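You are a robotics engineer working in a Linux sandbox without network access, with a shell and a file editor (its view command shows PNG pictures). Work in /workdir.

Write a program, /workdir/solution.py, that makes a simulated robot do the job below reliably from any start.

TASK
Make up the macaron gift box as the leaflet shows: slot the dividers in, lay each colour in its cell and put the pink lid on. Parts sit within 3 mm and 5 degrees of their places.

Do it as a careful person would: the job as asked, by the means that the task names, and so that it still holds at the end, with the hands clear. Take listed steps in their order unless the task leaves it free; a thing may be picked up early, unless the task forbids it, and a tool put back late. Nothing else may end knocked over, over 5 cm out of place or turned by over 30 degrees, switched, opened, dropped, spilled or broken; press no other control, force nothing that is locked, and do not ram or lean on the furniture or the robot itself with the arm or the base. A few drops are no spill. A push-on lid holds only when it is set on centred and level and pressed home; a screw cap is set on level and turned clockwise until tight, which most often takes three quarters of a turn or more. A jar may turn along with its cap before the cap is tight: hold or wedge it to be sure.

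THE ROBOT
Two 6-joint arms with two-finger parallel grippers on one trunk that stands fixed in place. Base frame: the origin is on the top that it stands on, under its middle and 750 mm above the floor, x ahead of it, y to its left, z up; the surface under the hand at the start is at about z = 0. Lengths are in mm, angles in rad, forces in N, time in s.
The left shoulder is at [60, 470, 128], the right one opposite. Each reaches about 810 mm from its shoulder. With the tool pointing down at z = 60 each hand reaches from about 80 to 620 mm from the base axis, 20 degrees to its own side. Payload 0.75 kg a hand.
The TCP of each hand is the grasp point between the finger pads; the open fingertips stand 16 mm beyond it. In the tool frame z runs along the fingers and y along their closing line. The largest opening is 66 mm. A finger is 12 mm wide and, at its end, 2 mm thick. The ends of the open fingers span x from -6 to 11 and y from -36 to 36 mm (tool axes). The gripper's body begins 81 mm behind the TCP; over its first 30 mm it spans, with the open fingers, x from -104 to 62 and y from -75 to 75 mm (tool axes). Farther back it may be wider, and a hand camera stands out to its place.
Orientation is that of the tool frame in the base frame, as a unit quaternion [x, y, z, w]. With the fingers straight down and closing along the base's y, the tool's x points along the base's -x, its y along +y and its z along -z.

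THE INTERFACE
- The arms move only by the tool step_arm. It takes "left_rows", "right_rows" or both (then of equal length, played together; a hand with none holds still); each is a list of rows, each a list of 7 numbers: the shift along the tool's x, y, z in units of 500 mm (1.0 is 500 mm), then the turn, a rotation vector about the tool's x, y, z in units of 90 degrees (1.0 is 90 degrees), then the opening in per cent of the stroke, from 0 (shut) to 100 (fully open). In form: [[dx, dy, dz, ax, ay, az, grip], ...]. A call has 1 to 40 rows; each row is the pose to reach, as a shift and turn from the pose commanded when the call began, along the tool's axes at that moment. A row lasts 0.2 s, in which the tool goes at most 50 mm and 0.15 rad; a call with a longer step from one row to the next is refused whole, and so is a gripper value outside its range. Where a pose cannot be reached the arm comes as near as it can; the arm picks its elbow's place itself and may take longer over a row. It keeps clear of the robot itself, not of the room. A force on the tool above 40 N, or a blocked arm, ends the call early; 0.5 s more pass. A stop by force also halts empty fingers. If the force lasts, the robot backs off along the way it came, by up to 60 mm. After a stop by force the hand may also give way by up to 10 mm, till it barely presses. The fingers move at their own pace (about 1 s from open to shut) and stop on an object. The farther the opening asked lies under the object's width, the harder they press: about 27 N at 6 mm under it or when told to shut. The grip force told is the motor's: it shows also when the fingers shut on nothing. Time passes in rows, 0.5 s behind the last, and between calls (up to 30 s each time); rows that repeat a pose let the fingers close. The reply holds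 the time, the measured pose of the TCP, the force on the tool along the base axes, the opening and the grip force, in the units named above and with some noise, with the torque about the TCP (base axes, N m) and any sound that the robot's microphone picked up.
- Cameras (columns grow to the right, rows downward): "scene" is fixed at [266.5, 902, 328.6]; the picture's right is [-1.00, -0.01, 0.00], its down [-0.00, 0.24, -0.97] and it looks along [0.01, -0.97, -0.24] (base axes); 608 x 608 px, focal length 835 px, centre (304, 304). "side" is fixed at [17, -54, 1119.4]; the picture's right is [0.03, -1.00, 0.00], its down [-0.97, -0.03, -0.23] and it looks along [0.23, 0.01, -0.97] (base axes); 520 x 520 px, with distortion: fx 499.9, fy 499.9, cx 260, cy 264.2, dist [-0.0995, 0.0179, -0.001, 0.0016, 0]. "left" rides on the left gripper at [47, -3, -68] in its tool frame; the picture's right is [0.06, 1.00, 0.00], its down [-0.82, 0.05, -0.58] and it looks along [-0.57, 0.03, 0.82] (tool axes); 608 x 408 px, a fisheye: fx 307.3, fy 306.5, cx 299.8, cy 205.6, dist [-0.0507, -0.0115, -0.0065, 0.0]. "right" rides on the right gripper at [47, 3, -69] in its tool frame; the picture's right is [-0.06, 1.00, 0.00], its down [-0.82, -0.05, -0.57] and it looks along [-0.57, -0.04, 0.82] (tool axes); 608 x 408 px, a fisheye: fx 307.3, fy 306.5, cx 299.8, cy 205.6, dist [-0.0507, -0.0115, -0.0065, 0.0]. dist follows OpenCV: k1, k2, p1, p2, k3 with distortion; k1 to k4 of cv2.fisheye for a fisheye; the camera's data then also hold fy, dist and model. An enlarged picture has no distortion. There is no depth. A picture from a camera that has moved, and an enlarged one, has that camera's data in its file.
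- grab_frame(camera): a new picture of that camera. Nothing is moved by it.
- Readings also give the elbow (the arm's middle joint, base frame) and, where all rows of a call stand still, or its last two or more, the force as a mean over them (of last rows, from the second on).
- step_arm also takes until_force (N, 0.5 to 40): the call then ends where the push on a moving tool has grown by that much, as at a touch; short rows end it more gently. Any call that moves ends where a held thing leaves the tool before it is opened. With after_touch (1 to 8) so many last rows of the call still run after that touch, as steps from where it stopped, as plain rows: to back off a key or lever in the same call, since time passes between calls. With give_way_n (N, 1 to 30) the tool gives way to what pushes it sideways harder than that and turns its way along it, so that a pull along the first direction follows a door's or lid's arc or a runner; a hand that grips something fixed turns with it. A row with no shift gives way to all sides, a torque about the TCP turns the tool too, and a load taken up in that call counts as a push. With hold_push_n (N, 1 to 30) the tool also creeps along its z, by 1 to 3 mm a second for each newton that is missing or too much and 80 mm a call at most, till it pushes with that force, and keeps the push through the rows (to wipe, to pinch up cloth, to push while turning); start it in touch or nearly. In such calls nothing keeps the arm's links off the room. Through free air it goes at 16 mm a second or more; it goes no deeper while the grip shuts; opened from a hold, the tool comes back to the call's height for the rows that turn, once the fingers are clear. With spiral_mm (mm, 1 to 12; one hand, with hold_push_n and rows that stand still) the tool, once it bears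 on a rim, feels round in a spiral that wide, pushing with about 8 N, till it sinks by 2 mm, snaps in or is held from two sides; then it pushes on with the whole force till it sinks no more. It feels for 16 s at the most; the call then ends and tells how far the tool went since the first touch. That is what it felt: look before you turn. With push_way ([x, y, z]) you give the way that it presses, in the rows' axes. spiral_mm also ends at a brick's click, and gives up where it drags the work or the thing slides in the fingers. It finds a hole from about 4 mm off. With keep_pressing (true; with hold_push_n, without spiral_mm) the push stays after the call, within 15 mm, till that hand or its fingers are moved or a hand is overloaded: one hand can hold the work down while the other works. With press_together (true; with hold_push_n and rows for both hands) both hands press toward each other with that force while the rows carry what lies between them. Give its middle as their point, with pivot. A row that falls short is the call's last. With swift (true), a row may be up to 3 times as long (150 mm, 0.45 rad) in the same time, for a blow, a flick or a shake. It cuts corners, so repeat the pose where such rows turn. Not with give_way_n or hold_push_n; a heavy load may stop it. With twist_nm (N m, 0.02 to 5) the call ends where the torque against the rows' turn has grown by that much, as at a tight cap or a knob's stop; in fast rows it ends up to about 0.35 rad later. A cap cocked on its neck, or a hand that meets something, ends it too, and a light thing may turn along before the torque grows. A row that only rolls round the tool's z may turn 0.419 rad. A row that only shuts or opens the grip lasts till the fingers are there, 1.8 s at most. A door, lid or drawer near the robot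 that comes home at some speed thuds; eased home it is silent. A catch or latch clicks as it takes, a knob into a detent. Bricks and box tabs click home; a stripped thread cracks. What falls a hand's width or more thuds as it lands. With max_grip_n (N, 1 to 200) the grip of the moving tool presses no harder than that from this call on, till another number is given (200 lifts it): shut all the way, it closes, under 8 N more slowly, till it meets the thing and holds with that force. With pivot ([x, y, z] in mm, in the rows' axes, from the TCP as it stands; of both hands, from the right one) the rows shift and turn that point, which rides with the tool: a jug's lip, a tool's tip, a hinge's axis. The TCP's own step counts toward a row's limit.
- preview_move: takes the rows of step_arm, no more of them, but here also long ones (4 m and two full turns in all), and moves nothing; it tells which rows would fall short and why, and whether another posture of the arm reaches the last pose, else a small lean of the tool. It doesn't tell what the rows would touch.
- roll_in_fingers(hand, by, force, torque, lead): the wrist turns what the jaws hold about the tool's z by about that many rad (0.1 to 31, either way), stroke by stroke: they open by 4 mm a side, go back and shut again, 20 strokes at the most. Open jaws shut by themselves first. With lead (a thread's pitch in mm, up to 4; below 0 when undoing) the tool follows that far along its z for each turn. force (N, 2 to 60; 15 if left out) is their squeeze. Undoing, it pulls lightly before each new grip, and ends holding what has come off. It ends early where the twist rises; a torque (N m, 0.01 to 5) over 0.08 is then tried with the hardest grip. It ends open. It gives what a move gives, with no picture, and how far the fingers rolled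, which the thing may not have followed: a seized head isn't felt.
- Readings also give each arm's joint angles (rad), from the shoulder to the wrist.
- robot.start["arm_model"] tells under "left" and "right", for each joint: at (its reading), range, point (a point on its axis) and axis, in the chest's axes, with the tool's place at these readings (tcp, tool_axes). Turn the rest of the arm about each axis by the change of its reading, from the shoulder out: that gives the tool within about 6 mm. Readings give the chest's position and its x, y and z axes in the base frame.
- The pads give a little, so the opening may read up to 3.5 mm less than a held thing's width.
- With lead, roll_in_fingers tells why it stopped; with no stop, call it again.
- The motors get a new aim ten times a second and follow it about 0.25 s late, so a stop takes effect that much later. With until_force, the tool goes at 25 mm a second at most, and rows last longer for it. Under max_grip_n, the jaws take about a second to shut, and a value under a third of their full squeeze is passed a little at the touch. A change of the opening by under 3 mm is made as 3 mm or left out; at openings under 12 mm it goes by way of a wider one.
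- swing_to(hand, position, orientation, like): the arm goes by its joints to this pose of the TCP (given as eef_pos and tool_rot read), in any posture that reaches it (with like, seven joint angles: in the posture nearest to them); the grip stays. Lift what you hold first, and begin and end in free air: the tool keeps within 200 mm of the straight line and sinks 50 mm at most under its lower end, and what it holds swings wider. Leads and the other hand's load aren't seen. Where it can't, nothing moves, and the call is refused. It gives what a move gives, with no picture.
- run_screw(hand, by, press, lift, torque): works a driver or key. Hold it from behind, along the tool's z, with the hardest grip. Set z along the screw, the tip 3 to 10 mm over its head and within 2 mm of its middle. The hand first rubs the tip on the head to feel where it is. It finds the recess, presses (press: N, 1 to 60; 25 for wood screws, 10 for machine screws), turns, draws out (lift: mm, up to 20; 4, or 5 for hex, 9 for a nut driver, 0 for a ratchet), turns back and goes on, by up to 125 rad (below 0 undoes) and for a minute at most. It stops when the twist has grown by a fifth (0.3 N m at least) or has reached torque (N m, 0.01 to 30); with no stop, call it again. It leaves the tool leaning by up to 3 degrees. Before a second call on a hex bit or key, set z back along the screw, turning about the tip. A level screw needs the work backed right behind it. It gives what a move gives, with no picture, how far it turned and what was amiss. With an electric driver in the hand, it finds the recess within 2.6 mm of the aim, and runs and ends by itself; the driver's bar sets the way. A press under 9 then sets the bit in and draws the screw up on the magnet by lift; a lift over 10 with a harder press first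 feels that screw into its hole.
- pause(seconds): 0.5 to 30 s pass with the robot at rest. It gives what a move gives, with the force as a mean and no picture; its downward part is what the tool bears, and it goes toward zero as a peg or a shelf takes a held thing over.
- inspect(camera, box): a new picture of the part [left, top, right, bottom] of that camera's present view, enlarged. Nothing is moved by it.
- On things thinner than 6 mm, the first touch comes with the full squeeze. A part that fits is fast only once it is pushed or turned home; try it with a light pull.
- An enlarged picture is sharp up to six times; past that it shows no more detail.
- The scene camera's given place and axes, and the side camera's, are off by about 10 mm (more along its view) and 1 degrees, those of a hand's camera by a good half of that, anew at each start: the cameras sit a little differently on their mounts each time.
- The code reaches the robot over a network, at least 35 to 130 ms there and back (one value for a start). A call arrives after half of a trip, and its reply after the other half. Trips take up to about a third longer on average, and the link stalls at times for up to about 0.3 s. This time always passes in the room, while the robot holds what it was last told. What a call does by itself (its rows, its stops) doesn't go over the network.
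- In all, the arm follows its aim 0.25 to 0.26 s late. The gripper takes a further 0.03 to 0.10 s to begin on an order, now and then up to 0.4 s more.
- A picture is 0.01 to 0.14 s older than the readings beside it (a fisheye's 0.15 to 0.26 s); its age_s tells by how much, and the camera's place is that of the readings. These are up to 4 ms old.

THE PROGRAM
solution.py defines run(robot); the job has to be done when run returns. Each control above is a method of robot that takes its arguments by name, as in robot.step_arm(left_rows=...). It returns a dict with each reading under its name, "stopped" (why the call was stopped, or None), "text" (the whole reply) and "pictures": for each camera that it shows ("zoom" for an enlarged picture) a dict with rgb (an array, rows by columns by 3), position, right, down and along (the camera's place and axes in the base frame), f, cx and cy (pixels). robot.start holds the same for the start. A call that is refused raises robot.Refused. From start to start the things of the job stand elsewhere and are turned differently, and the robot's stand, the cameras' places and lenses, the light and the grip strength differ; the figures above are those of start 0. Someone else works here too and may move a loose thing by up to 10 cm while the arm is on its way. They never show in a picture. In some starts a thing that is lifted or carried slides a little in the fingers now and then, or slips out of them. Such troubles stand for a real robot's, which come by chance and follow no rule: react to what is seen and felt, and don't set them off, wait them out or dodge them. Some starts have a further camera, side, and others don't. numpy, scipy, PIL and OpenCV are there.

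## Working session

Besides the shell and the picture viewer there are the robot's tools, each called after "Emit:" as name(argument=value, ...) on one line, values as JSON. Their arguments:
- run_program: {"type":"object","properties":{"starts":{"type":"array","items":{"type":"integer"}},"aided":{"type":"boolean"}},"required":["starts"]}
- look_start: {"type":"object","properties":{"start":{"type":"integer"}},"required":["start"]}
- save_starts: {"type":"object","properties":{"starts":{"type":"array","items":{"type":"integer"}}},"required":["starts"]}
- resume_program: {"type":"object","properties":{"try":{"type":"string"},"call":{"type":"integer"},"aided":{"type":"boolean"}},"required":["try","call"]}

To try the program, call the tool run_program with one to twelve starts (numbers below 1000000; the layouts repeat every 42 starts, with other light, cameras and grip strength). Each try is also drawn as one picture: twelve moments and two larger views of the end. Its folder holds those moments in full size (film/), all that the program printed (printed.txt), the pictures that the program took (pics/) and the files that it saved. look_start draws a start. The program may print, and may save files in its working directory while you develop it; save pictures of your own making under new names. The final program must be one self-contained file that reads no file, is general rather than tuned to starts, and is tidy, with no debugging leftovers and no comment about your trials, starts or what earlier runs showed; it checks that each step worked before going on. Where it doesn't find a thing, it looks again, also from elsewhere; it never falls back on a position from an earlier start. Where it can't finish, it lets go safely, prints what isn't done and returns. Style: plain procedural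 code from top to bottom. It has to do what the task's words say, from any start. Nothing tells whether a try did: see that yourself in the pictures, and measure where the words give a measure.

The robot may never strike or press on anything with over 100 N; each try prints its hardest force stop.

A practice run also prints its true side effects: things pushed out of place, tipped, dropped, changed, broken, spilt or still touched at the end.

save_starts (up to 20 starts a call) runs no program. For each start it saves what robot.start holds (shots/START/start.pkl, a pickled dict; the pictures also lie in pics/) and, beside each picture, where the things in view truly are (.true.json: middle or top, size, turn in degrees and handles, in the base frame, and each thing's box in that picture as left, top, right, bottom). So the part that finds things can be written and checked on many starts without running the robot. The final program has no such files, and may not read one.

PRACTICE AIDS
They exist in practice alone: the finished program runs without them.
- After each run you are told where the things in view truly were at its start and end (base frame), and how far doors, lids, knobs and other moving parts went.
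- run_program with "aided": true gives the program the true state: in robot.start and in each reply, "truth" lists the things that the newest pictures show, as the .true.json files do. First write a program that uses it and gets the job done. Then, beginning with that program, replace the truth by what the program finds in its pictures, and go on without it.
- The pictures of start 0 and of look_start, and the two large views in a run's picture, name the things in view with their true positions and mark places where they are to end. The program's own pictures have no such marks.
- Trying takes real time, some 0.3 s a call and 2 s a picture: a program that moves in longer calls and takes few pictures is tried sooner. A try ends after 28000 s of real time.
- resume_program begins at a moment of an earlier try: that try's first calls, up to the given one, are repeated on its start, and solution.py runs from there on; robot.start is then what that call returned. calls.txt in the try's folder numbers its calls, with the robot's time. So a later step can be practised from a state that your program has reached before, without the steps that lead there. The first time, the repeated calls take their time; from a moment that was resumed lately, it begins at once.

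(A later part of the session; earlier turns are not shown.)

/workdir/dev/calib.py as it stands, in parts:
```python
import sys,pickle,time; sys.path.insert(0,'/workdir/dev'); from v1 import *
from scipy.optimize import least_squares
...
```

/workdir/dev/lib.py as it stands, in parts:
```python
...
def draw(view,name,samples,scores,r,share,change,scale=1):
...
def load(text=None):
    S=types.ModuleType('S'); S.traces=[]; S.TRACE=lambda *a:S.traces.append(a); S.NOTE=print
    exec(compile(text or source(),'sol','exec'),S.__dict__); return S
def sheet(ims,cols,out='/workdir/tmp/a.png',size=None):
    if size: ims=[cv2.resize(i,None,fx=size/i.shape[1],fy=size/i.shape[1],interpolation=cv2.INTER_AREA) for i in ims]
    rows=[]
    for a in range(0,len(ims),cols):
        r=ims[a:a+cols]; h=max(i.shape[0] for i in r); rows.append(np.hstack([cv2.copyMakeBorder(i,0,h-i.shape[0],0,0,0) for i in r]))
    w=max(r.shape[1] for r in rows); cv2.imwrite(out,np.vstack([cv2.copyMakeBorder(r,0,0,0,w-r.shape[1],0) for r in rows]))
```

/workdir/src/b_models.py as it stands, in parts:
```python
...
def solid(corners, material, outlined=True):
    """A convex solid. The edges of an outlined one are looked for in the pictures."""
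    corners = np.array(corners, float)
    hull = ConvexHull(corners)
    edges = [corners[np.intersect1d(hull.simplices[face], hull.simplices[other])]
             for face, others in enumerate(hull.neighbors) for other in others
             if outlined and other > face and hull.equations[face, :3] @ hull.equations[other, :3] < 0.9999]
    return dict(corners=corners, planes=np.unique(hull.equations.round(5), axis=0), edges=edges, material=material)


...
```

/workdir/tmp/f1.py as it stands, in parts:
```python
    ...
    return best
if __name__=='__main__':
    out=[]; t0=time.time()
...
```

```bash
cd /workdir; cat > dev/show.py <<'E'
#!/usr/bin/env python3
# show.py run [from to] [cols size]: contact sheet of the fits of a run
import sys; sys.path.insert(0,'/workdir/dev'); from lib import *
def log(run): return pickle.load(open(sorted(glob.glob(f'/workdir/runs/*{run}/log.pkl'))[-1],'rb'))
def pic(L,i):
    for j in range(i,0,-1):
        r=L['calls'][j-1][2]
        if r.get('pictures'): return list(r['pictures'].values())[0]
def sheet_fits(L,a,b,cols=4,size=480,only=None):
    ims=[]; F={}
    for f in L['fits']:
        if a<=f[0]<=b and (not only or only in f[1]): F[(f[0],f[1],len(F))]=f
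    done={k[0] for k in F}
    for i in range(max(a,1),min(b,len(L['calls']))+1):
        r=L['calls'][i-1][2]
        if r.get('pictures') and i not in done and not only: F[(i,'',0)]=None
    for k in sorted(F,key=lambda k:(k[0],k[2])):
        f=F[k]; p=pic(L,k[0])
        im=draw(p,*f[1:]) if f else p['rgb'][...,::-1].copy(); cv2.putText(im,str(k[0]),(4,36),0,.6,(0,255,255),2); ims.append(im)
    print(len(ims),'panels'); sheet(ims[:cols*6],cols,size=size)
if __name__=='__main__':
    A=sys.argv; sheet_fits(log(A[1]),int(A[2]),int(A[3]),*(int(v) for v in A[4:6]),*A[6:7])
E
cat > dev/errs.py <<'E'
import sys; sys.path.insert(0,'/workdir/dev'); from show import *
for run in sys.argv[1:]:
    L=log(run); print(run,'fits',' '.join('%s:%.2f'%(f[1][:3],f[5]) for f in L['fits']))
    for h in('right','left'):
        a=L['arms'][h]; print(' ',h,'off',np.degrees(a['errors'][:10]),'fix',a['errors'][10:13],np.degrees(a['errors'][13:]),'play',a['play']*1e3)
        for lo,hi in((0,3),(3,25),(25,1e4)):
            E=np.array([e[3] for e in L['errs'] if e[1]==h and lo<=e[2]<hi]).reshape(-1,6)
            if len(E): print('    ',lo,hi,len(E),np.sqrt((E**2).mean(0))*[1,1,1,1e3,1e3,1e3])
E
tail -n 30 runs/011_*/notes.txt; python3 dev/errs.py 011_start0 011_start1 011_start5 011_start7
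```

```text
==> runs/011_start0/notes.txt <==
[12] calibrated 1 0.04 0.1
[18] calibrated 4 0.44 1.2
[20] calibrated 5 0.41 1.2
[22] calibrated 6 0.76 3.3
[24] calibrated 7 0.82 3.4
[26] calibrated 8 0.85 4.1
[38] calibrated 9 0.81 4.1
[44] calibrated 12 0.76 4.1
[44] box [244.5 -36.5   0.3] -50.5
[44] rack [ 233.4 -328.6    1. ] -86.4
[44] lid [ 472.4 -358.6    0.5] -65.2
[44] long divider [ 281.3 -325.5    9. ] -86.4
[123] cpu 36

==> runs/011_start1/notes.txt <==
[12] calibrated 1 0.05 0.1
[18] calibrated 4 0.5 1.3
[20] calibrated 5 0.52 1.2
[22] calibrated 6 0.77 2.2
[24] calibrated 7 0.77 2.2
[26] calibrated 8 0.76 2.5
[38] calibrated 9 0.73 2.5
[44] calibrated 12 0.65 2.5
[44] box [441.3 -43.    0.1] -69.2
[44] rack [ 263.2 -356.6    1.5] -80.1
[44] lid [ 445.8 -349.8    1.1] -80.0
[44] long divider [ 310.5 -348.2    9.4] -80.1
[122] cpu 37

==> runs/011_start5/notes.txt <==
[12] calibrated 1 0.04 0.1
[18] calibrated 4 0.34 1.1
[20] calibrated 5 0.42 1.6
[23] calibrated 6 0.45 1.5
[25] calibrated 7 0.46 1.5
[27] calibrated 8 0.51 1.6
[39] calibrated 9 0.49 1.5
[45] calibrated 12 0.94 5.6
[45] box [313.1 -23.6  -0.4] 87.9
[45] rack [ 192.3 -255.7   -0.4] -109.7
[45] lid [ 404.2 -314.6   -0.2] -79.3
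[45] long divider [ 237.5 -271.8    7.2] -109.7
[117] cpu 45

==> runs/011_start7/notes.txt <==
[12] calibrated 1 0.05 0.1
[18] calibrated 4 0.7 2.0
[22] calibrated 5 0.87 2.9
[24] calibrated 6 0.93 3.0
[26] calibrated 7 0.93 3.3
[28] calibrated 8 0.9 3.3
[40] calibrated 9 0.86 3.5
[46] calibrated 12 0.85 3.6
[46] box [ 216.7 -125.4   -0.6] -15.9
[46] rack [ 285.1 -347.6    1.9] -69.9
[46] lid [ 545.6 -357.1    0.3] -37.4
[46] long divider [ 330.1 -331.1    9.8] -69.9
[131] cpu 55
011_start0 fits rig:0.98 box:1.00 box:1.00 box:1.00 box:0.98 rac:0.85 rac:0.74 lid:0.91 lid:0.90 lef:0.99 box:1.00 box:0.98 box:0.99 box:0.99
  right off [ 0.82  0.41 -0.31 -2.34  1.66  0.72  0.09  0.15 -0.   -0.21] fix [ 0.02  1.47 -0.1 ] [0.11 0.25 0.01] play [ 5.44 11.33  6.92  2.02  2.07  5.61]
     0 3 13 [0.76 0.94 1.94 3.79 3.21 2.21]
     3 25 23 [0.81 1.01 1.82 5.19 3.19 2.71]
     25 10000.0 15 [ 1.74  1.34  1.93 10.15  8.25  2.86]
  left off [ 2.03  0.58 -0.09 -4.59  0.73 -2.57 -0.07 -0.13  0.02 -0.12] fix [-0.39  0.31 -0.28] [0.08 0.18 0.02] play [2.02 7.96 9.28 2.   2.69 2.  ]
     0 3 20 [0.7  0.83 1.28 4.55 2.15 2.56]
     3 25 18 [0.84 0.82 1.79 4.64 2.73 3.66]
     25 10000.0 12 [ 1.33  0.89  2.58 12.12  9.15  1.75]
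011_start1 fits rig:0.97 box:0.99 box:0.96 box:0.99 box:0.98 rac:0.79 rac:0.71 lid:0.91 lid:0.86 lef:0.95 box:0.95 box:0.99 box:0.99 box:0.98
  right off [-1.17 -0.35  0.42  2.48  1.04  2.8  -0.16  0.26 -0.   -0.24] fix [ 0.38  0.92 -0.22] [-0.04  0.37  0.03] play [ 2.   11.99  7.28  2.    2.    2.  ]
     0 3 15 [0.59 0.76 0.8  2.74 2.12 3.6 ]
     3 25 19 [0.94 1.27 2.14 6.22 2.12 2.43]
     25 10000.0 15 [ 1.48  1.37  2.94 13.14  9.98  2.62]
  left off [-0.19 -0.12  0.28  0.54  0.66 -1.98  0.01 -0.11 -0.04  0.01] fix [0.03 0.41 0.02] [0.04 0.34 0.02] play [ 2.64  9.42 10.53  2.    3.88  2.54]
     0 3 21 [0.73 0.78 1.05 4.66 3.09 1.69]
     3 25 18 [1.01 0.77 1.57 5.6  3.76 2.02]
     25 10000.0 12 [ 1.97  1.85  2.39 12.7   6.35  2.6 ]
011_start5 fits rig:0.95 box:0.99 box:1.00 box:0.99 box:0.99 rac:0.60 rac:0.60 rac:0.17 rac:0.75 rac:0.19 rac:0.13 rac:0.24 rac:0.16 rac:0.24 rac:0.86 lid:0.92 lid:0.86 lef:0.99 box:0.96 box:0.92 box:0.94 box:1.00
  right off [-0.85 -0.4  -0.28  2.01 -1.89  2.11 -0.62 -0.08  0.06 -0.11] fix [ 0.48 -0.24 -0.01] [0.09 0.32 0.02] play [ 2.   10.39  6.93  3.41  2.69  5.28]
     0 3 12 [0.77 0.63 0.63 2.8  2.35 2.97]
     3 25 20 [0.61 0.73 2.   5.93 3.33 2.45]
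     25 10000.0 15 [ 1.53  1.44  1.84 10.3   6.33  3.9 ]
  left off [-1.03 -1.02  0.57  2.69 -2.36  3.91 -0.14  0.29 -0.1   0.59] fix [-0.42 -0.1  -0.07] [ 0.04  0.37 -0.03] play [2.   9.81 9.46 2.   2.91 2.  ]
     0 3 17 [0.73 0.62 0.96 4.34 3.04 2.3 ]
     3 25 18 [0.82 0.73 1.75 4.3  2.12 3.37]
     25 10000.0 12 [ 1.62  0.96  2.47 11.28  7.2   2.5 ]
011_start7 fits rig:0.99 box:1.00 box:0.99 box:0.79 box:1.00 rac:0.02 rac:0.02 rac:0.07 rac:0.01 rac:0.07 rac:0.55 rac:0.55 rac:0.18 rac:0.74 rac:0.18 rac:0.13 rac:0.28 rac:0.18 rac:0.26 rac:0.67 rac:0.66 rac:0.18 rac:0.59 rac:0.16 rac:0.04 rac:0.05 rac:0.05 rac:0.06 lid:0.94 lid:0.91 lef:0.83 lef:0.83 lef:0.22 lef:0.83 lef:0.83 lef:0.83 lef:0.21 lef:0.83 lef:0.25 box:0.99 box:0.99 box:0.99 box:1.00
  right off [-1.29 -0.67  0.19  3.36 -2.42 -1.77 -0.61  0.21 -0.01  0.26] fix [ 0.9  -0.07 -0.2 ] [-0.33  0.01 -0.02] play [ 4.7  10.26  5.56  2.16  2.    5.59]
     0 3 22 [0.58 0.64 0.96 3.45 3.03 2.95]
     3 25 21 [0.53 0.9  2.52 6.67 2.82 2.74]
     25 10000.0 16 [1.7  1.15 2.34 9.75 8.3  4.31]
  left off [-0.46 -0.53  0.49  0.37 -1.51 -0.87  0.13  0.25 -0.04  0.23] fix [ 0.89 -0.03  0.19] [0.19 0.31 0.01] play [ 2.98 12.55  9.66  2.    2.72  2.3 ]
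     0 3 20 [0.71 0.69 1.05 4.02 2.45 2.49]
     3 25 17 [0.81 0.88 1.27 3.75 2.28 2.88]
     25 10000.0 12 [ 2.13  1.35  2.77 12.85  9.65  2.17]
```

```bash
cd /workdir && ls && wc -l src/* dev/* && cat src/a_geometry.py src/b_models.py
```

```text
__pycache__
dev
pics
runs
shots
solution.py
src
start0
tmp
   88 src/a_geometry.py
  113 src/b_models.py
  227 src/c_vision.py
  225 src/d_arms.py
  240 src/e_finding.py
   34 src/z_run.py
   36 dev/base0.py
    4 dev/build.sh
   30 dev/calib.py
    8 dev/errs.py
   31 dev/hook.py
   24 dev/kin.py
   23 dev/lib.py
   20 dev/plot.py
   22 dev/show.py
    6 dev/truth.py
  207 dev/v1.py
 1338 total
"""Makes up the macaron gift box: first the dividers, then the macarons, then the lid.

The hand cameras find the things by fitting solid models to the colour edges in their pictures,
and the same fits calibrate the arms. The right hand sets the dividers and the lid while the left
camera watches from the side. The left hand lays the macarons.

Lengths are in mm and angles in rad. A pose is a 4 x 4 matrix. The pose of a thing is that of the
middle of its foot, with x along its long side and z up.
"""
import cv2
import numpy as np
from scipy.optimize import least_squares
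from scipy.spatial import ConvexHull
from scipy.spatial.transform import Rotation

HANDS = ('left', 'right')
TABLE, OTHER, SLATE, CARD, PINK, WINE, GOLD, BLUE, BEIGE, RED, ORANGE, FINGER = range(12)

# The leaflet's plan: the middle of each cell in the box, and the colour that goes there.
PLAN = {(-75, 25): BLUE, (-25, 25): BEIGE, (25, 25): RED, (75, 25): ORANGE,
        (-75, -25): RED, (-25, -25): ORANGE, (25, -25): BLUE, (75, -25): BEIGE}
FLOOR, RIM, PLINTH = 3, 26, 5.5
DIVIDER_HEIGHT, MACARON_HEIGHT, LID_HEIGHT = 23, 26, 31
FULL_GAP = 66
FINGERTIP = (3, 0, 16)

# Each material's chroma (log R/G, log B/G) against the table: two ends of a line and a tolerance.
TINTS = {TABLE: ((-0.03, -0.05), (0.02, 0.02), 0.06), SLATE: ((0.04, 0.09), (0.15, 0.2), 0.07),
         CARD: ((0.14, 0.0), (0.21, 0.12), 0.07), PINK: ((0.42, 0.1), (0.75, 0.3), 0.13),
         WINE: ((0.55, 0.12), (1.3, 0.36), 0.17), GOLD: ((0.28, -0.25), (0.5, -1.2), 0.13),
         BLUE: ((-0.15, 0.4), (-0.45, 0.65), 0.12), BEIGE: ((0.3, -0.14), (0.42, -0.33), 0.08),
         RED: ((0.95, 0.15), (1.6, 0.3), 0.16), ORANGE: ((0.52, -0.55), (0.85, -1.1), 0.13)}

arms = {}
things = {}
sightings = []


# ---------------------------------------------------------------- poses

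def frame(position=(0, 0, 0), turn=(0, 0, 0)):
    pose = np.eye(4)
    pose[:3, :3] = cv2.Rodrigues(np.array(turn, float))[0]
    pose[:3, 3] = position
    return pose


def inverse(pose):
    back = np.eye(4)
    back[:3, :3] = pose[:3, :3].T
    back[:3, 3] = -pose[:3, :3].T @ pose[:3, 3]
    return back


def apply(pose, points):
    return np.asarray(points, float) @ pose[:3, :3].T + pose[:3, 3]


def twist(pose):
    """The shift and the rotation vector of a pose, as six numbers."""
    return np.r_[pose[:3, 3], Rotation.from_matrix(pose[:3, :3]).as_rotvec()]


def difference(pose, target):
    """The shift and the turn, in base axes, that take a pose to a target."""
    return np.r_[target[:3, 3] - pose[:3, 3], twist(target @ inverse(pose))[3:]]


def wrap(angle):
    return (angle + np.pi) % (2 * np.pi) - np.pi


def heading_of(pose):
    return np.arctan2(pose[1, 0], pose[0, 0])


def upright(position, heading):
    return frame(position, (0, 0, heading))


def raised(pose, height):
    return frame((0, 0, height)) @ pose


def pointing(position, heading, lean=0):
    """The tool pose with the fingertips at a position and the camera facing along a heading."""
    return upright(position, heading) @ frame(turn=(0, np.pi - lean, 0)) @ inverse(frame(FINGERTIP))


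# ---------------------------------------------------------------- solid models

def solid(corners, material, outlined=True):
    """A convex solid. The edges of an outlined one are looked for in the pictures."""
    corners = np.array(corners, float)
    hull = ConvexHull(corners)
    edges = [corners[np.intersect1d(hull.simplices[face], hull.simplices[other])]
             for face, others in enumerate(hull.neighbors) for other in others
             if outlined and other > face and hull.equations[face, :3] @ hull.equations[other, :3] < 0.9999]
    return dict(corners=corners, planes=np.unique(hull.equations.round(5), axis=0), edges=edges, material=material)


def prism(outline, axis, ends, material):
    return solid([np.insert(np.array(point, float), axis, end) for point in outline for end in ends], material)


def block(xs, ys, zs, material, outlined=True):
    return solid([(x, y, z) for x in xs for y in ys for z in zs], material, outlined)


def shape_of(solids):
    most = max(len(part['planes']) for part in solids)
    corners = np.concatenate([part['corners'] for part in solids])
    centre = (corners.min(0) + corners.max(0)) / 2
    return dict(planes=np.array([np.resize(part['planes'], (most, 4)) for part in solids], np.float32),
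                materials=np.array([part['material'] for part in solids]),
                edges=np.reshape([edge for part in solids for edge in part['edges']], (-1, 2, 3)),
                centre=centre, radius=np.linalg.norm(corners - centre, axis=1).max())


def box_shape():
    solids = [block((-101, 101), (-51, 51), (0, FLOOR), CARD, False)]
    for side in (-1, 1):
        for axis, across, along in ((0, 52, 102), (1, 102, 52)):
            wall = [(across - 3, 0), (across, 0), (across, RIM - 2.5), (across - 1.5, RIM), (across - 3, RIM)]
            solids.append(prism(np.multiply(wall, (side, 1)), axis, (1.5 - along, along - 1.5), CARD))
        solids.append(block((-105.7, 105.7), (side * 52, side * 55.7), (0, PLINTH), WINE))
        solids.append(block((side * 102, side * 105.7), (-52, 52), (0, PLINTH), WINE))
    return shape_of(solids)


def rack_shape():
    rails = [block((side * 30, side * 42), (-62, 62), (7.2, 16), SLATE) for side in (-1, 1)]
    return shape_of([block((-65, 65), (-62, 62), (0, 7.2), SLATE)] + rails)


def divider_shape(half, slots, slots_up):
    """A strip with slots that open toward one of its long edges."""
    closed, bottom, neck, mouth = (0, 11.25, 20, 23) if slots_up else (23, 11.75, 3, 0)
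    solids = [block((slot - 1.4, slot + 1.4), (-1, 1), (closed, bottom), GOLD) for slot in slots]
    bounds = [-half] + slots + [half]
    for start, end in zip(bounds, bounds[1:]):
        outline = []
        for bound, inward in ((start, 1), (end, -1)):
            inset = inward if bound in slots else 0
            outline += [(bound + 1.4 * inset, closed), (bound + 1.4 * inset, neck), (bound + 3.2 * inset, mouth)]
        solids.append(prism(outline, 1, (-1, 1), GOLD))
    return shape_of(solids)


def macaron_shape(colour):
    profile = ((12, 0), (17, 1.5), (19.6, 5), (19.6, 21), (17, 24.5), (12, 26))
    turns = np.linspace(0, 2 * np.pi, 20, endpoint=False)
    return shape_of([solid([(radius * np.cos(turn), radius * np.sin(turn), height)
                            for radius, height in profile for turn in turns], colour)])


def lid_shape():
    top = (LID_HEIGHT - 1, LID_HEIGHT)
    solids = [block((-8, 8), (-55.7, 55.7), top, WINE), block((-8, 8), (-36, 36), (LID_HEIGHT, 53), OTHER, False),
              block((-91.8, 91.8), (-41.75, 41.75), (top[0] - 0.2, top[0]), OTHER, False)]
    for side in (-1, 1):
        for end in (-1, 1):
            solids.append(block((end * 8, end * 105.7), (side * 52.7, side * 55.7), (0, LID_HEIGHT), PINK))
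            solids.append(block((end * 8, end * 105.7), (side * 41.75, side * 52.7), top, PINK))
        solids.append(block((side * 102.7, side * 105.7), (-52.7, 52.7), (0, LID_HEIGHT), PINK))
        solids.append(block((side * 91.8, side * 102.7), (-41.75, 41.75), top, PINK))
        solids.append(block((-8, 8), (side * 52.7, side * 55.7), (0, LID_HEIGHT), WINE))
    return shape_of(solids)


def finger_shape(side):
    """A finger in the tool's axes, with the face of its pad at y = 0."""
    tip = [(x, side * y, 16) for x in (-2, 8) for y in (0, 1.7)]
    neck = [(x, side * y, -16) for x in (-12.9, 14.7) for y in (2.9, 14.8)]
    knuckle = [(x, side * y, z) for x, y, z in ((-26, 7, -55), (18, 7, -55), (15, 36, -30), (18, 46, -55), (-26, 46, -55))]
    end = solid(tip + neck, FINGER)
    end['edges'] = [edge for edge in end['edges'] if edge[:, 2].max() > 0]
    return shape_of([end, solid(neck + knuckle, FINGER, False)])


def hand_shape():
    return shape_of([block((-104, 20), (-75, 75), (-200, -85), FINGER, False)])


def add_thing(name, shape, pose, on=None):
    things[name] = dict(shape=shape, pose=pose, on=on, touches=0)


def place(name, pose):
    """Notes a new pose of a thing. What is in it, on it or held by it goes along."""
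    change = pose @ inverse(things[name]['pose'])
    things[name]['pose'] = frame(pose[:3, 3], twist(pose)[3:])
    for other, thing in things.items():
        if thing['on'] == name:
            place(other, change @ thing['pose'])


def family(name):
    """A thing and all that goes along with it."""
    return [name] + [member for other in things if things[other]['on'] == name for member in family(other)]
```

```bash
cd /workdir && cat src/c_vision.py src/d_arms.py
```

```text
# ---------------------------------------------------------------- cameras and colours

def camera_pose(picture):
    axes = np.transpose([picture['right'], picture['down'], picture['along']])
    return frame(picture['position'], Rotation.from_matrix(axes).as_rotvec())


def fisheye_radius(view, angle):
    return angle * np.polyval(list(view['dist'][::-1]) + [1], angle * angle)


def project(view, points):
    """The pixels of points that are given in the camera's axes."""
    x, y, z = np.atleast_2d(points).T
    if view.get('model') == 'fisheye':
        radius = np.hypot(x, y) + 1e-9
        scale = fisheye_radius(view, np.minimum(np.arctan2(radius, z), 1.45)) / radius
    else:
        scale = 1 / np.maximum(z, 1e-3)
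    return np.c_[view['f'] * x * scale + view['cx'], view.get('fy', view['f']) * y * scale + view['cy']]


def rays(view, pixels):
    x, y = ((pixels - (view['cx'], view['cy'])) / (view['f'], view.get('fy', view['f']))).T
    radius = np.hypot(x, y) + 1e-9
    if view.get('model') == 'fisheye':
        angles = np.linspace(0, 1.45, 600)
        angle = np.interp(radius, fisheye_radius(view, angles), angles)
    else:
        angle = np.arctan(radius)
    return np.c_[np.sin(angle) * x / radius, np.sin(angle) * y / radius, np.cos(angle)]


def in_picture(view, pixels):
    height, width = view['rgb'].shape[:2]
    inside = np.all((pixels > 4) & (pixels < (width - 5, height - 5)), 1)
    if view.get('model') == 'fisheye':
        inside &= np.linalg.norm(pixels - (width / 2, height / 2), axis=1) < width / 2 - 8
    return inside


def chroma(colours):
    logs = np.log(np.maximum(colours, 0) + 0.02)
    return np.stack([logs[..., 0] - logs[..., 1], logs[..., 2] - logs[..., 1]], -1)


def table_colour(pictures):
    """The table's colour in a camera: the greenest of the colours that fill much of its pictures."""
    colours = np.concatenate([cv2.GaussianBlur(picture['rgb'].astype(np.float32), (0, 0), 1)[::2, ::2].reshape(-1, 3)
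                              for picture in pictures])
    colours = colours[(colours[:, 1] > 60) & (colours.max(1) < 250)]
    tints = chroma(colours)
    counts, reds, blues = np.histogram2d(*tints.T, bins=80, range=[(-0.8, 0.8)] * 2)
    counts = cv2.GaussianBlur(counts, (0, 0), 1)
    peaks = np.argwhere((counts >= cv2.dilate(counts, np.ones((5, 5)))) & (counts > 0.2 * counts.max()))
    row, column = min(peaks, key=lambda peak: 2 * peak[0] + peak[1])
    centre = np.array([reds[row], blues[column]]) + 0.01
    for _ in range(3):
        near = np.linalg.norm(tints - centre, axis=1) < 0.05
        centre = tints[near].mean(0)
    return (np.exp([centre[0], 0, centre[1]]) * np.median(colours[near, 1])).astype(np.float32)


def likeness(colours, material):
    """How well colours, given as shares of the table's colour, suit a material: from 0 to 1."""
    light = colours[..., 1] + 0.3 * colours[..., 0]
    if material == FINGER:
        return np.clip((0.65 - light) / 0.2, 0, 1)
    if material == OTHER:
        return np.zeros(light.shape)
    start, end, tolerance = (np.array(part) for part in TINTS[material])
    tints = chroma(colours) - start
    share = np.clip(tints @ (end - start) / np.sum((end - start) ** 2), 0, 1)
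    miss = np.sum((tints - share[..., None] * (end - start)) ** 2, -1) / tolerance ** 2
    darkest = 0.25 if material in (TABLE, CARD) else 0.1
    return np.exp(-0.5 * miss) * np.clip((light - darkest) / 0.12, 0, 1)


# ---------------------------------------------------------------- fitting models to pictures

def cast(scene, directions):
    """What rays from the camera meet: its distance, material, index in the scene, and whether it faces up."""
    count = len(directions)
    depth, material = np.full(count, np.inf), np.full(count, TABLE)
    owner, lit = np.full(count, -1), np.ones(count, bool)
    for index, (shape, pose) in enumerate(scene):
        centre = apply(pose, shape['centre'])
        outside = centre @ centre - shape['radius'] ** 2
        near = np.flatnonzero(directions @ centre > (np.sqrt(outside) if outside > 0 else -np.inf))
        if not len(near):
            continue
        back, planes = inverse(pose).astype(np.float32), shape['planes']
        slope = planes[..., :3] @ (back[:3, :3] @ directions[near].T.astype(np.float32))
        slope[np.abs(slope) < 1e-7] = 1e-7
        crossing = -(planes[..., :3] @ back[:3, 3] + planes[..., 3])[..., None] / slope
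        entries = np.where(slope < 0, crossing, -np.inf)
        enter = entries.max(1)
        enter[(enter > np.where(slope > 0, crossing, np.inf).min(1)) | (enter < 0)] = np.inf
        hit = np.flatnonzero(enter.min(0) < depth[near])
        first, ray = enter[:, hit].argmin(0), near[hit]
        depth[ray], material[ray], owner[ray] = enter[first, hit], shape['materials'][first], index
        lit[ray] = planes[first, entries[first, :, hit].argmax(1), 2] > 0.9
    return depth, material, owner, lit


def pick(samples, chosen):
    return {key: values[chosen] for key, values in samples.items()}


def expected_edges(view, scene, members, edges, pose):
    """Points along the edges where the picture should change from one material to another.

    The edges belong to the first so many members of the scene and are given in the frame pose.
    """
    ways = edges[:, 1] - edges[:, 0]
    probes = edges[:, :1] + ways[:, None] * np.linspace(0, 1, 5)[:, None]
    paths = project(view, apply(pose, probes.reshape(-1, 3))).reshape(len(edges), -1, 2)
    lengths = np.minimum(np.linalg.norm(np.diff(paths, axis=1), axis=2).sum(1), 1500) + 1e-6
    marks = np.arange(2, lengths.sum(), 4.0)
    which = np.searchsorted(np.cumsum(lengths), marks)
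    points = edges[which, 1] - ways[which] * ((np.cumsum(lengths)[which] - marks) / lengths[which])[:, None]
    seen = apply(pose, points)
    pixels = project(view, seen)
    tangents = project(view, apply(pose, points + 1e-3 * ways[which])) - pixels
    normals = tangents[:, ::-1] * (-1, 1) / (np.linalg.norm(tangents, axis=1, keepdims=True) + 1e-12)
    samples = pick(dict(points=points, seen=seen, pixels=pixels, normals=normals),
                   (seen[:, 2] > 5) & in_picture(view, pixels))
    distances = np.linalg.norm(samples['seen'], axis=1)
    samples = pick(samples, cast(scene, samples['seen'] / distances[:, None])[0] > distances - 0.3)
    across = samples['pixels'][:, None] + np.array([[-2], [-0.15], [0.15], [2]]) * samples['normals'][:, None]
    _, sides, owner, lit = (part.reshape(-1, 4) for part in cast(scene, rays(view, across.reshape(-1, 2))))
    own = (owner >= 0) & (owner < members)
    plain = (sides[:, 0] == sides[:, 1]) & (sides[:, 2] == sides[:, 3])
    crease = (sides == PINK).all(1) & (lit[:, 0] == lit[:, 1]) & (lit[:, 1] != lit[:, 2]) & (lit[:, 2] == lit[:, 3])
    samples.update(sides=sides[:, 1:3], own=own[:, 1:3] & (sides[:, 1:3] != OTHER), lit=lit[:, 2])
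    return pick(samples, plain & ((sides[:, 1] != sides[:, 2]) | crease) & samples['own'].any(1))


def find_edges(view, samples, reach):
    """How far along its normal each expected edge lies in the picture, and how clear it is there."""
    steps = np.arange(-2 * reach - 9, 2 * reach + 10) / 2
    middle = np.arange(9, len(steps) - 9)
    offsets, scores = np.zeros((2, len(samples['pixels'])))
    for pair in np.unique(samples['sides'], axis=0):
        chosen = np.all(samples['sides'] == pair, 1)
        group, rows = pick(samples, chosen), np.arange(chosen.sum())
        spots = group['pixels'][:, None] + steps[:, None] * group['normals'][:, None]
        aside = group['normals'][:, None, ::-1] * (1.5, -1.5)
        colours = np.maximum(sum(cv2.remap(view['image'], (spots + way * aside).astype(np.float32), None,
                                           cv2.INTER_CUBIC) for way in (-1, 0, 1)) / 3, 0)
        flanks = [sum(colours[:, middle + way * step] for step in (3, 4, 5)) / 3 for way in (-1, 1)]
        by_light = pair[0] == pair[1] or FINGER in pair
        if by_light:
            rising = np.where(group['lit'] if pair[0] == pair[1] else np.full(len(rows), pair[0] == FINGER), 1, -1)
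            contrast = rising[:, None] * np.log((flanks[1].sum(2) + 0.1) / (flanks[0].sum(2) + 0.1)) / 0.4
        else:
            contrast = np.linalg.norm(chroma(flanks[1]) - chroma(flanks[0]), axis=2)
            contrast /= 0.15 if pair.max() in (SLATE, CARD, BEIGE) else 0.3
        suit = np.tanh(np.maximum(contrast, 0))
        for side in (0, 1):
            unlike = np.where(group['own'][:, side, None], 0, 0.6 * (1 - likeness(flanks[side], pair[1 - side])))
            suit = suit * np.sqrt(np.maximum(likeness(flanks[side], pair[side]), unlike))
        best = np.argmax(suit * (1 - 0.3 * (steps[middle] / (reach + 1)) ** 2), 1)
        if by_light:
            weights = np.outer(rising, (1, 1, 1))
        else:
            dull, vivid = (flanks[side][rows, best] for side in np.argsort(pair))
            weights = vivid - dull * (np.sum(dull * vivid, 1) / (np.sum(dull * dull, 1) + 1e-6))[:, None]
            weights *= np.sign(pair[1] - pair[0])
        signal = np.einsum('nsc,nc->ns', colours, weights)
        slope = np.zeros_like(signal)
        slope[:, 2:-2] = signal[:, 3:-1] + signal[:, 4:] - signal[:, 1:-3] - signal[:, :-4]
        window = middle[best][:, None] + np.arange(-5, 6)
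        peak = window[rows, slope[rows[:, None], window].argmax(1)]
        before, top, after = (slope[rows, peak + way] for way in (-1, 0, 1))
        between = (after - before) / np.maximum(2 * (2 * top - before - after), 1e-9)
        offsets[chosen], scores[chosen] = steps[peak] + 0.5 * np.clip(between, -1, 1), suit[rows, best]
    return offsets, scores


def fit(view, name, slack, start=None):
    """Moves a thing's model until its edges lie on those in the picture.

    The slack tells how far its pose may be off, along and about its own axes. Returns the pose and
    the share of the expected edges that were found there.
    """
    to_camera, back = inverse(view['pose']), inverse(things[name]['pose'])
    members = {other: back @ things[other]['pose'] for other in family(name)}
    edges = np.concatenate([apply(within, things[other]['shape']['edges']) for other, within in members.items()
                            if other == name or 'macaron' not in other])
    around = [(thing['shape'], to_camera @ thing['pose']) for other, thing in things.items() if other not in members]
    start = to_camera @ (things[name]['pose'] if start is None else start)
    slack, change = np.array(slack, float), np.zeros(6)
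    reach = int(np.clip(1.5 * slack[:3].max() * view['f'] / np.linalg.norm(start[:3, 3]), 6, 28))
    nudges = np.diag([0.01] * 3 + [1e-4] * 3)

    def along_normals(change):
        seen = apply(start @ frame(change[:3], change[3:]), found['points'])
        return np.sum(project(view, seen) * found['normals'], 1)

    for sweep in range(14):
        pose = start @ frame(change[:3], change[3:])
        scene = [(things[other]['shape'], pose @ within) for other, within in members.items()] + around
        samples = expected_edges(view, scene, len(members), edges, pose)
        offsets, scores = find_edges(view, samples, reach)
        found = pick(samples, scores > 0.4)
        if len(found['points']) < 10:
            return view['pose'] @ start, 0
        before = along_normals(change)
        goal = before + offsets[scores > 0.4]
        for step in range(6):
            now = along_normals(change)
            slopes = np.transpose([(along_normals(change + nudge) - now) / nudge.sum() for nudge in nudges])
            weighted = slopes.T / (max(0.25, reach / 2 * 0.7 ** step) ** 2 + (now - goal) ** 2) / 4
            change = change - np.linalg.solve(weighted @ slopes + np.diag(slack ** -2),
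                                              weighted @ (now - goal) + change / slack ** 2)
        now = along_normals(change)
        moved = np.abs(now - before).max()
        if moved < 0.4 and reach == 2:
            break
        if moved < reach / 3 or sweep > 7:
            reach = max(2, reach // 2)
    share = np.sum(np.abs(now - goal) < 1.2) / max(len(scores), 25)
    TRACE(view, name, samples, scores, now - goal, share, change)  #dev
    return view['pose'] @ start @ frame(change[:3], change[3:]), share


# ---------------------------------------------------------------- the arms

def set_up_arm(robot, hand):
    """Takes an arm's joints and its camera's nominal mount from what the robot tells at the start."""
    model = robot.start['arm_model'][hand]
    joints = [index for index, axis in enumerate(model['axis']) if np.any(axis)]
    axes = np.array(model['axis'], float)[joints]
    chest = np.array(robot.start['chest position'])
    tool = frame(chest + model['tcp'], Rotation.from_matrix(np.transpose(model['tool_axes'])).as_rotvec())
    mount = inverse(tool) @ camera_pose(robot.start['pictures'][hand])
    angles = np.array(model['at'])[joints]
    arms[hand] = dict(axes=axes / np.linalg.norm(axes, axis=1)[:, None], points=chest + np.array(model['point'])[joints],
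                      first_angles=angles, first_tool=tool, limits=np.array(model['range'])[joints],
                      nominal_mount=mount, mount=mount, errors=np.zeros(16), angles=angles, command=angles,
                      play=np.array([5, 11, 8, 4, 3, 5]) / 1000, side=np.zeros(6), lag=np.zeros(6),
                      opening=FULL_GAP, gap=robot.start[hand + '_finger_gap'],
                      white=table_colour([robot.start['pictures'][hand]]))
    add_thing(hand, hand_shape(), tool)
    for side in (-1, 1):
        add_thing(f'{hand} finger {side}', finger_shape(side), tool, hand)
    note_hand(hand)


def read_tool(hand, angles):
    """The tool's pose as the robot reads it at these joint angles, and its Jacobian."""
    arm, pose, axes, points = arms[hand], np.eye(4), [], []
    for axis, point, turn in zip(arm['axes'], arm['points'], angles - arm['first_angles']):
        axes.append(pose[:3, :3] @ axis)
        points.append(apply(pose, point))
        joint = frame(turn=axis * turn)
        joint[:3, 3] = point - joint[:3, :3] @ point
        pose = pose @ joint
    pose = pose @ arm['first_tool']
    return pose, np.c_[np.cross(axes, pose[:3, 3] - points), axes].T


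def true_tool(hand, angles, errors=None):
    """The same with the arm's errors: joint offsets, sag, and a misfit at the hand."""
    errors = arms[hand]['errors'] if errors is None else errors
    sag = np.r_[0, errors[6:10], 0] * read_tool(hand, angles)[1][2] / 500
    pose, jacobian = read_tool(hand, angles + errors[:6] + sag)
    return pose @ frame(errors[10:13], errors[13:]), jacobian


def solve(hand, target, angles, kinematics=true_tool):
    """The joint angles near the given ones that bring the tool to a pose, or None."""
    for _ in range(30):
        pose, jacobian = kinematics(hand, angles)
        miss = difference(pose, target)
        if np.abs(miss * (1, 1, 1, 200, 200, 200)).max() < 0.01:
            return angles
        step = np.linalg.lstsq(jacobian, miss, rcond=1e-7)[0]
        angles = angles + step / max(1, np.abs(step).max() / 0.4)
    return None


def shoulder(hand):
    return arms[hand]['points'][1]


def bearing(hand, point):
    """The heading from an arm's shoulder to a point."""
    return np.arctan2(point[1] - shoulder(hand)[1], point[0] - shoulder(hand)[0])


def posture(hand, target):
    """The joint angles for a tool pose, with the elbow up; None if that is not well within reach."""
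    arm = arms[hand]
    wrist = apply(target, (0, 0, -200))
    if not 130 < np.linalg.norm((wrist - shoulder(hand))[:2]) < np.linalg.norm(wrist - shoulder(hand)) + 1 < 597:
        return None
    outward = bearing(hand, wrist)
    seed = np.array([outward, 0.3, 1.3, 0, 1.5, wrap(outward - heading_of(target) + np.pi)])
    angles = solve(hand, target, seed * (arm['axes'][0, 2], 1, 1, 1, 1, arm['axes'][0, 2]))
    if angles is None:
        return None
    angles = wrap(angles)
    inside = np.all((angles > arm['limits'][:, 0] + 0.05) & (angles < arm['limits'][:, 1] - 0.05))
    return angles if inside and angles[2] > 0.33 and angles[4] > 0.3 else None


def crowding(target):
    """How far a hand at this pose juts toward the leaflet at the table's back, or toward the trunk."""
    x, y, z = apply(target, [(-135, 0, -150), (-104, 40, -85), (-104, -40, -85), (70, 0, -70),
                             (30, 78, -85), (30, -78, -85)]).T
    leaflet = np.minimum(np.minimum(x - 0.5 * z - 430, 300 - np.abs(y)), 320 - z)
    return max(0, leaflet.max(), (110 - np.hypot(x, y)).max())


def easiest(hand, options, cost=lambda option: 0):
    """Of several options, each a list of tool poses, the one that the arm reaches most easily, or None."""
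    rated = []
    for option in options:
        postures = [posture(hand, target) for target in option]
        if all(angles is not None for angles in postures):
            rolls = [arms[hand]['angles'][5]] + [angles[5] for angles in postures]
            effort = np.abs(np.diff(rolls)).sum() + 10 * max(0, np.abs(rolls[1:]).max() - 2.4)
            rated.append((effort + max(map(crowding, option)) + cost(option), option))
    return min(rated, key=lambda entry: entry[0])[1] if rated else None


def note_hand(hand):
    """Puts the hand, its fingers and its load where the newest readings say."""
    tool = true_tool(hand, arms[hand]['angles'])[0]
    place(hand, tool)
    for side in (-1, 1):
        things[f'{hand} finger {side}']['pose'] = tool @ frame((0, side * arms[hand]['gap'] / 2, 0))


def note_readings(reply):
    for hand, arm in arms.items():
        pose = frame(reply[hand + '_eef_pos'], Rotation.from_quat(reply[hand + '_tool_rot']).as_rotvec())
        seed = np.delete(reply[hand + '_joint angles'], 2)
        angles = solve(hand, pose, seed, read_tool)
        arm.update(angles=seed if angles is None else angles, gap=reply[hand + '_finger_gap'])
        note_hand(hand)


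def drive(robot, hand, commands, **limits):
    """Sends joint commands as rows. Returns whether all of them ran to their end."""
    arm = arms[hand]
    for first in range(0, len(commands), 40):
        back = inverse(read_tool(hand, arm['command'])[0])
        rows = [twist(back @ read_tool(hand, command)[0]) / np.repeat((500, np.pi / 2), 3)
                for command in commands[first:first + 40]]
        rows = [row.tolist() + [float(np.clip(100 * arm['opening'] / FULL_GAP, 0, 100))] for row in rows]
        reply = robot.step_arm(**{hand + '_rows': rows}, **limits)
        note_readings(reply)
        arm['command'] = commands[first:first + 40][-1]
        if reply['stopped'] or f'{hand} hand out of reach' in reply['text']:
            NOTE('cut short', hand, reply['stopped'], reply['text'][-420:-130] if not reply['stopped'] else '')  #dev
            arm.update(command=arm['angles'], side=np.zeros(6))
            return False
    return True


def move(robot, hand, target, pace=35, touching=False, **limits):
    """Moves the tool along a straight line, by at most pace mm a row. Returns whether it went all the way.

    Friction leaves each joint some play behind its command, so the command leads it by that much.
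    Where the joints come to rest tells how large the play is, unless the tool is touching something.
    """
    arm, goal = arms[hand], posture(hand, target)
    if goal is None:
        NOTE('no posture', hand, target[:3, 3], heading_of(target))  #dev
        return False
    start, origin, side = arm['angles'], things[hand]['pose'][:3, 3], arm['side']
    distance = np.linalg.norm(target[:3, 3] - origin)
    turn = np.linalg.norm(difference(things[hand]['pose'], target)[3:])
    count = int(1.3 * max(distance / pace, turn / 0.1, np.abs(goal - start).max() / 0.1)) + 1
    shares = np.arange(1, count + 1) / count
    angles, commands = start, [arm['command']]
    for share in shares - 0.3 * np.sin(2 * np.pi * shares) / (2 * np.pi):
        between = start + share * (goal - start)
        pose = true_tool(hand, between)[0]
        pose[:3, 3] = origin + share * (target[:3, 3] - origin)
        previous, angles = angles, solve(hand, pose, between)
        angles = between if angles is None else angles
        side = np.where(np.abs(angles - previous) * count > 0.0008, np.sign(angles - previous), 0)
        command = angles + side * arm['play']
        step = difference(read_tool(hand, commands[-1])[0], read_tool(hand, command)[0])
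        parts = int(max(np.linalg.norm(step[:3]) / 46, np.linalg.norm(step[3:]) / 0.135)) + 1
        commands += list(np.linspace(commands[-1], command, parts + 1)[1:])
    if not drive(robot, hand, commands[1:] + commands[-1:], **limits):
        return False
    if not touching:
        excess = arm['command'] - arm['angles'] - side * arm['play']
        moved = (side != 0) & (side * (arm['angles'] - start) > 0.001) | (np.abs(goal - start) > 0.03) & (side != 0)
        turned = moved & (side * arm['side'] < 0)
        arm['play'] = np.clip(arm['play'] + 0.12 * turned * side * excess, 0.002, 0.02)
        arm['side'] = np.where(moved, side, arm['side'])
        arm['command'] = arm['command'] - 0.4 * np.where(side != 0, excess, 0)
    ERR(hand, goal, side, distance)  #dev
    return True


def settle(robot, hand, target, tolerance=0.8, pace=20):
    """Moves in free air, and corrects until the tool is within a tolerance of the target."""
    for _ in range(5):
        if not move(robot, hand, target, pace):
            return False
        miss = difference(things[hand]['pose'], target)
        if max(np.abs(miss[:3]).max(), 100 * np.abs(miss[3:]).max()) < tolerance:
            break
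    return True


def set_fingers(robot, hand, opening, force=200):
    """Opens or shuts the fingers while the arm stands still. Returns the gap at which they stop."""
    arms[hand]['opening'] = opening
    drive(robot, hand, [arms[hand]['command']] * 3, max_grip_n=force)
    for _ in range(6):
        gap = arms[hand]['gap']
        drive(robot, hand, [arms[hand]['command']])
        if abs(arms[hand]['gap'] - gap) < 0.3:
            break
    return arms[hand]['gap']


def rise(robot, hand, height, pace=20):
    """Lifts the fingertips to a height, and draws them inward where that is out of reach."""
    pose = things[hand]['pose']
    climb = height - apply(pose, FINGERTIP)[2]
    outward = upright((0, 0, 0), bearing(hand, pose[:3, 3]))[:3, 0]
    for inward in range(0, 200, 10):
        target = frame(np.array((0, 0, climb)) - inward * outward) @ pose
        if climb > 1 and posture(hand, target) is not None:
            return move(robot, hand, target, pace)
    return climb <= 1


def travel(robot, hand, target, height=80, pace=35):
    """Goes to a pose without letting the fingertips sink under a height on the way."""
    rise(robot, hand, height)
    above = raised(target, max(0, height - apply(target, FINGERTIP)[2]))
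    if above[2, 3] > target[2, 3] + 3 and posture(hand, above) is not None:
        move(robot, hand, above, pace)
    return move(robot, hand, target, pace)


def park(robot, hand):
    """Draws a hand back to its own side of the table."""
    travel(robot, hand, pointing(shoulder(hand) * (0, 0.9, 0) + (290, 0, 190), 0), 110)
```

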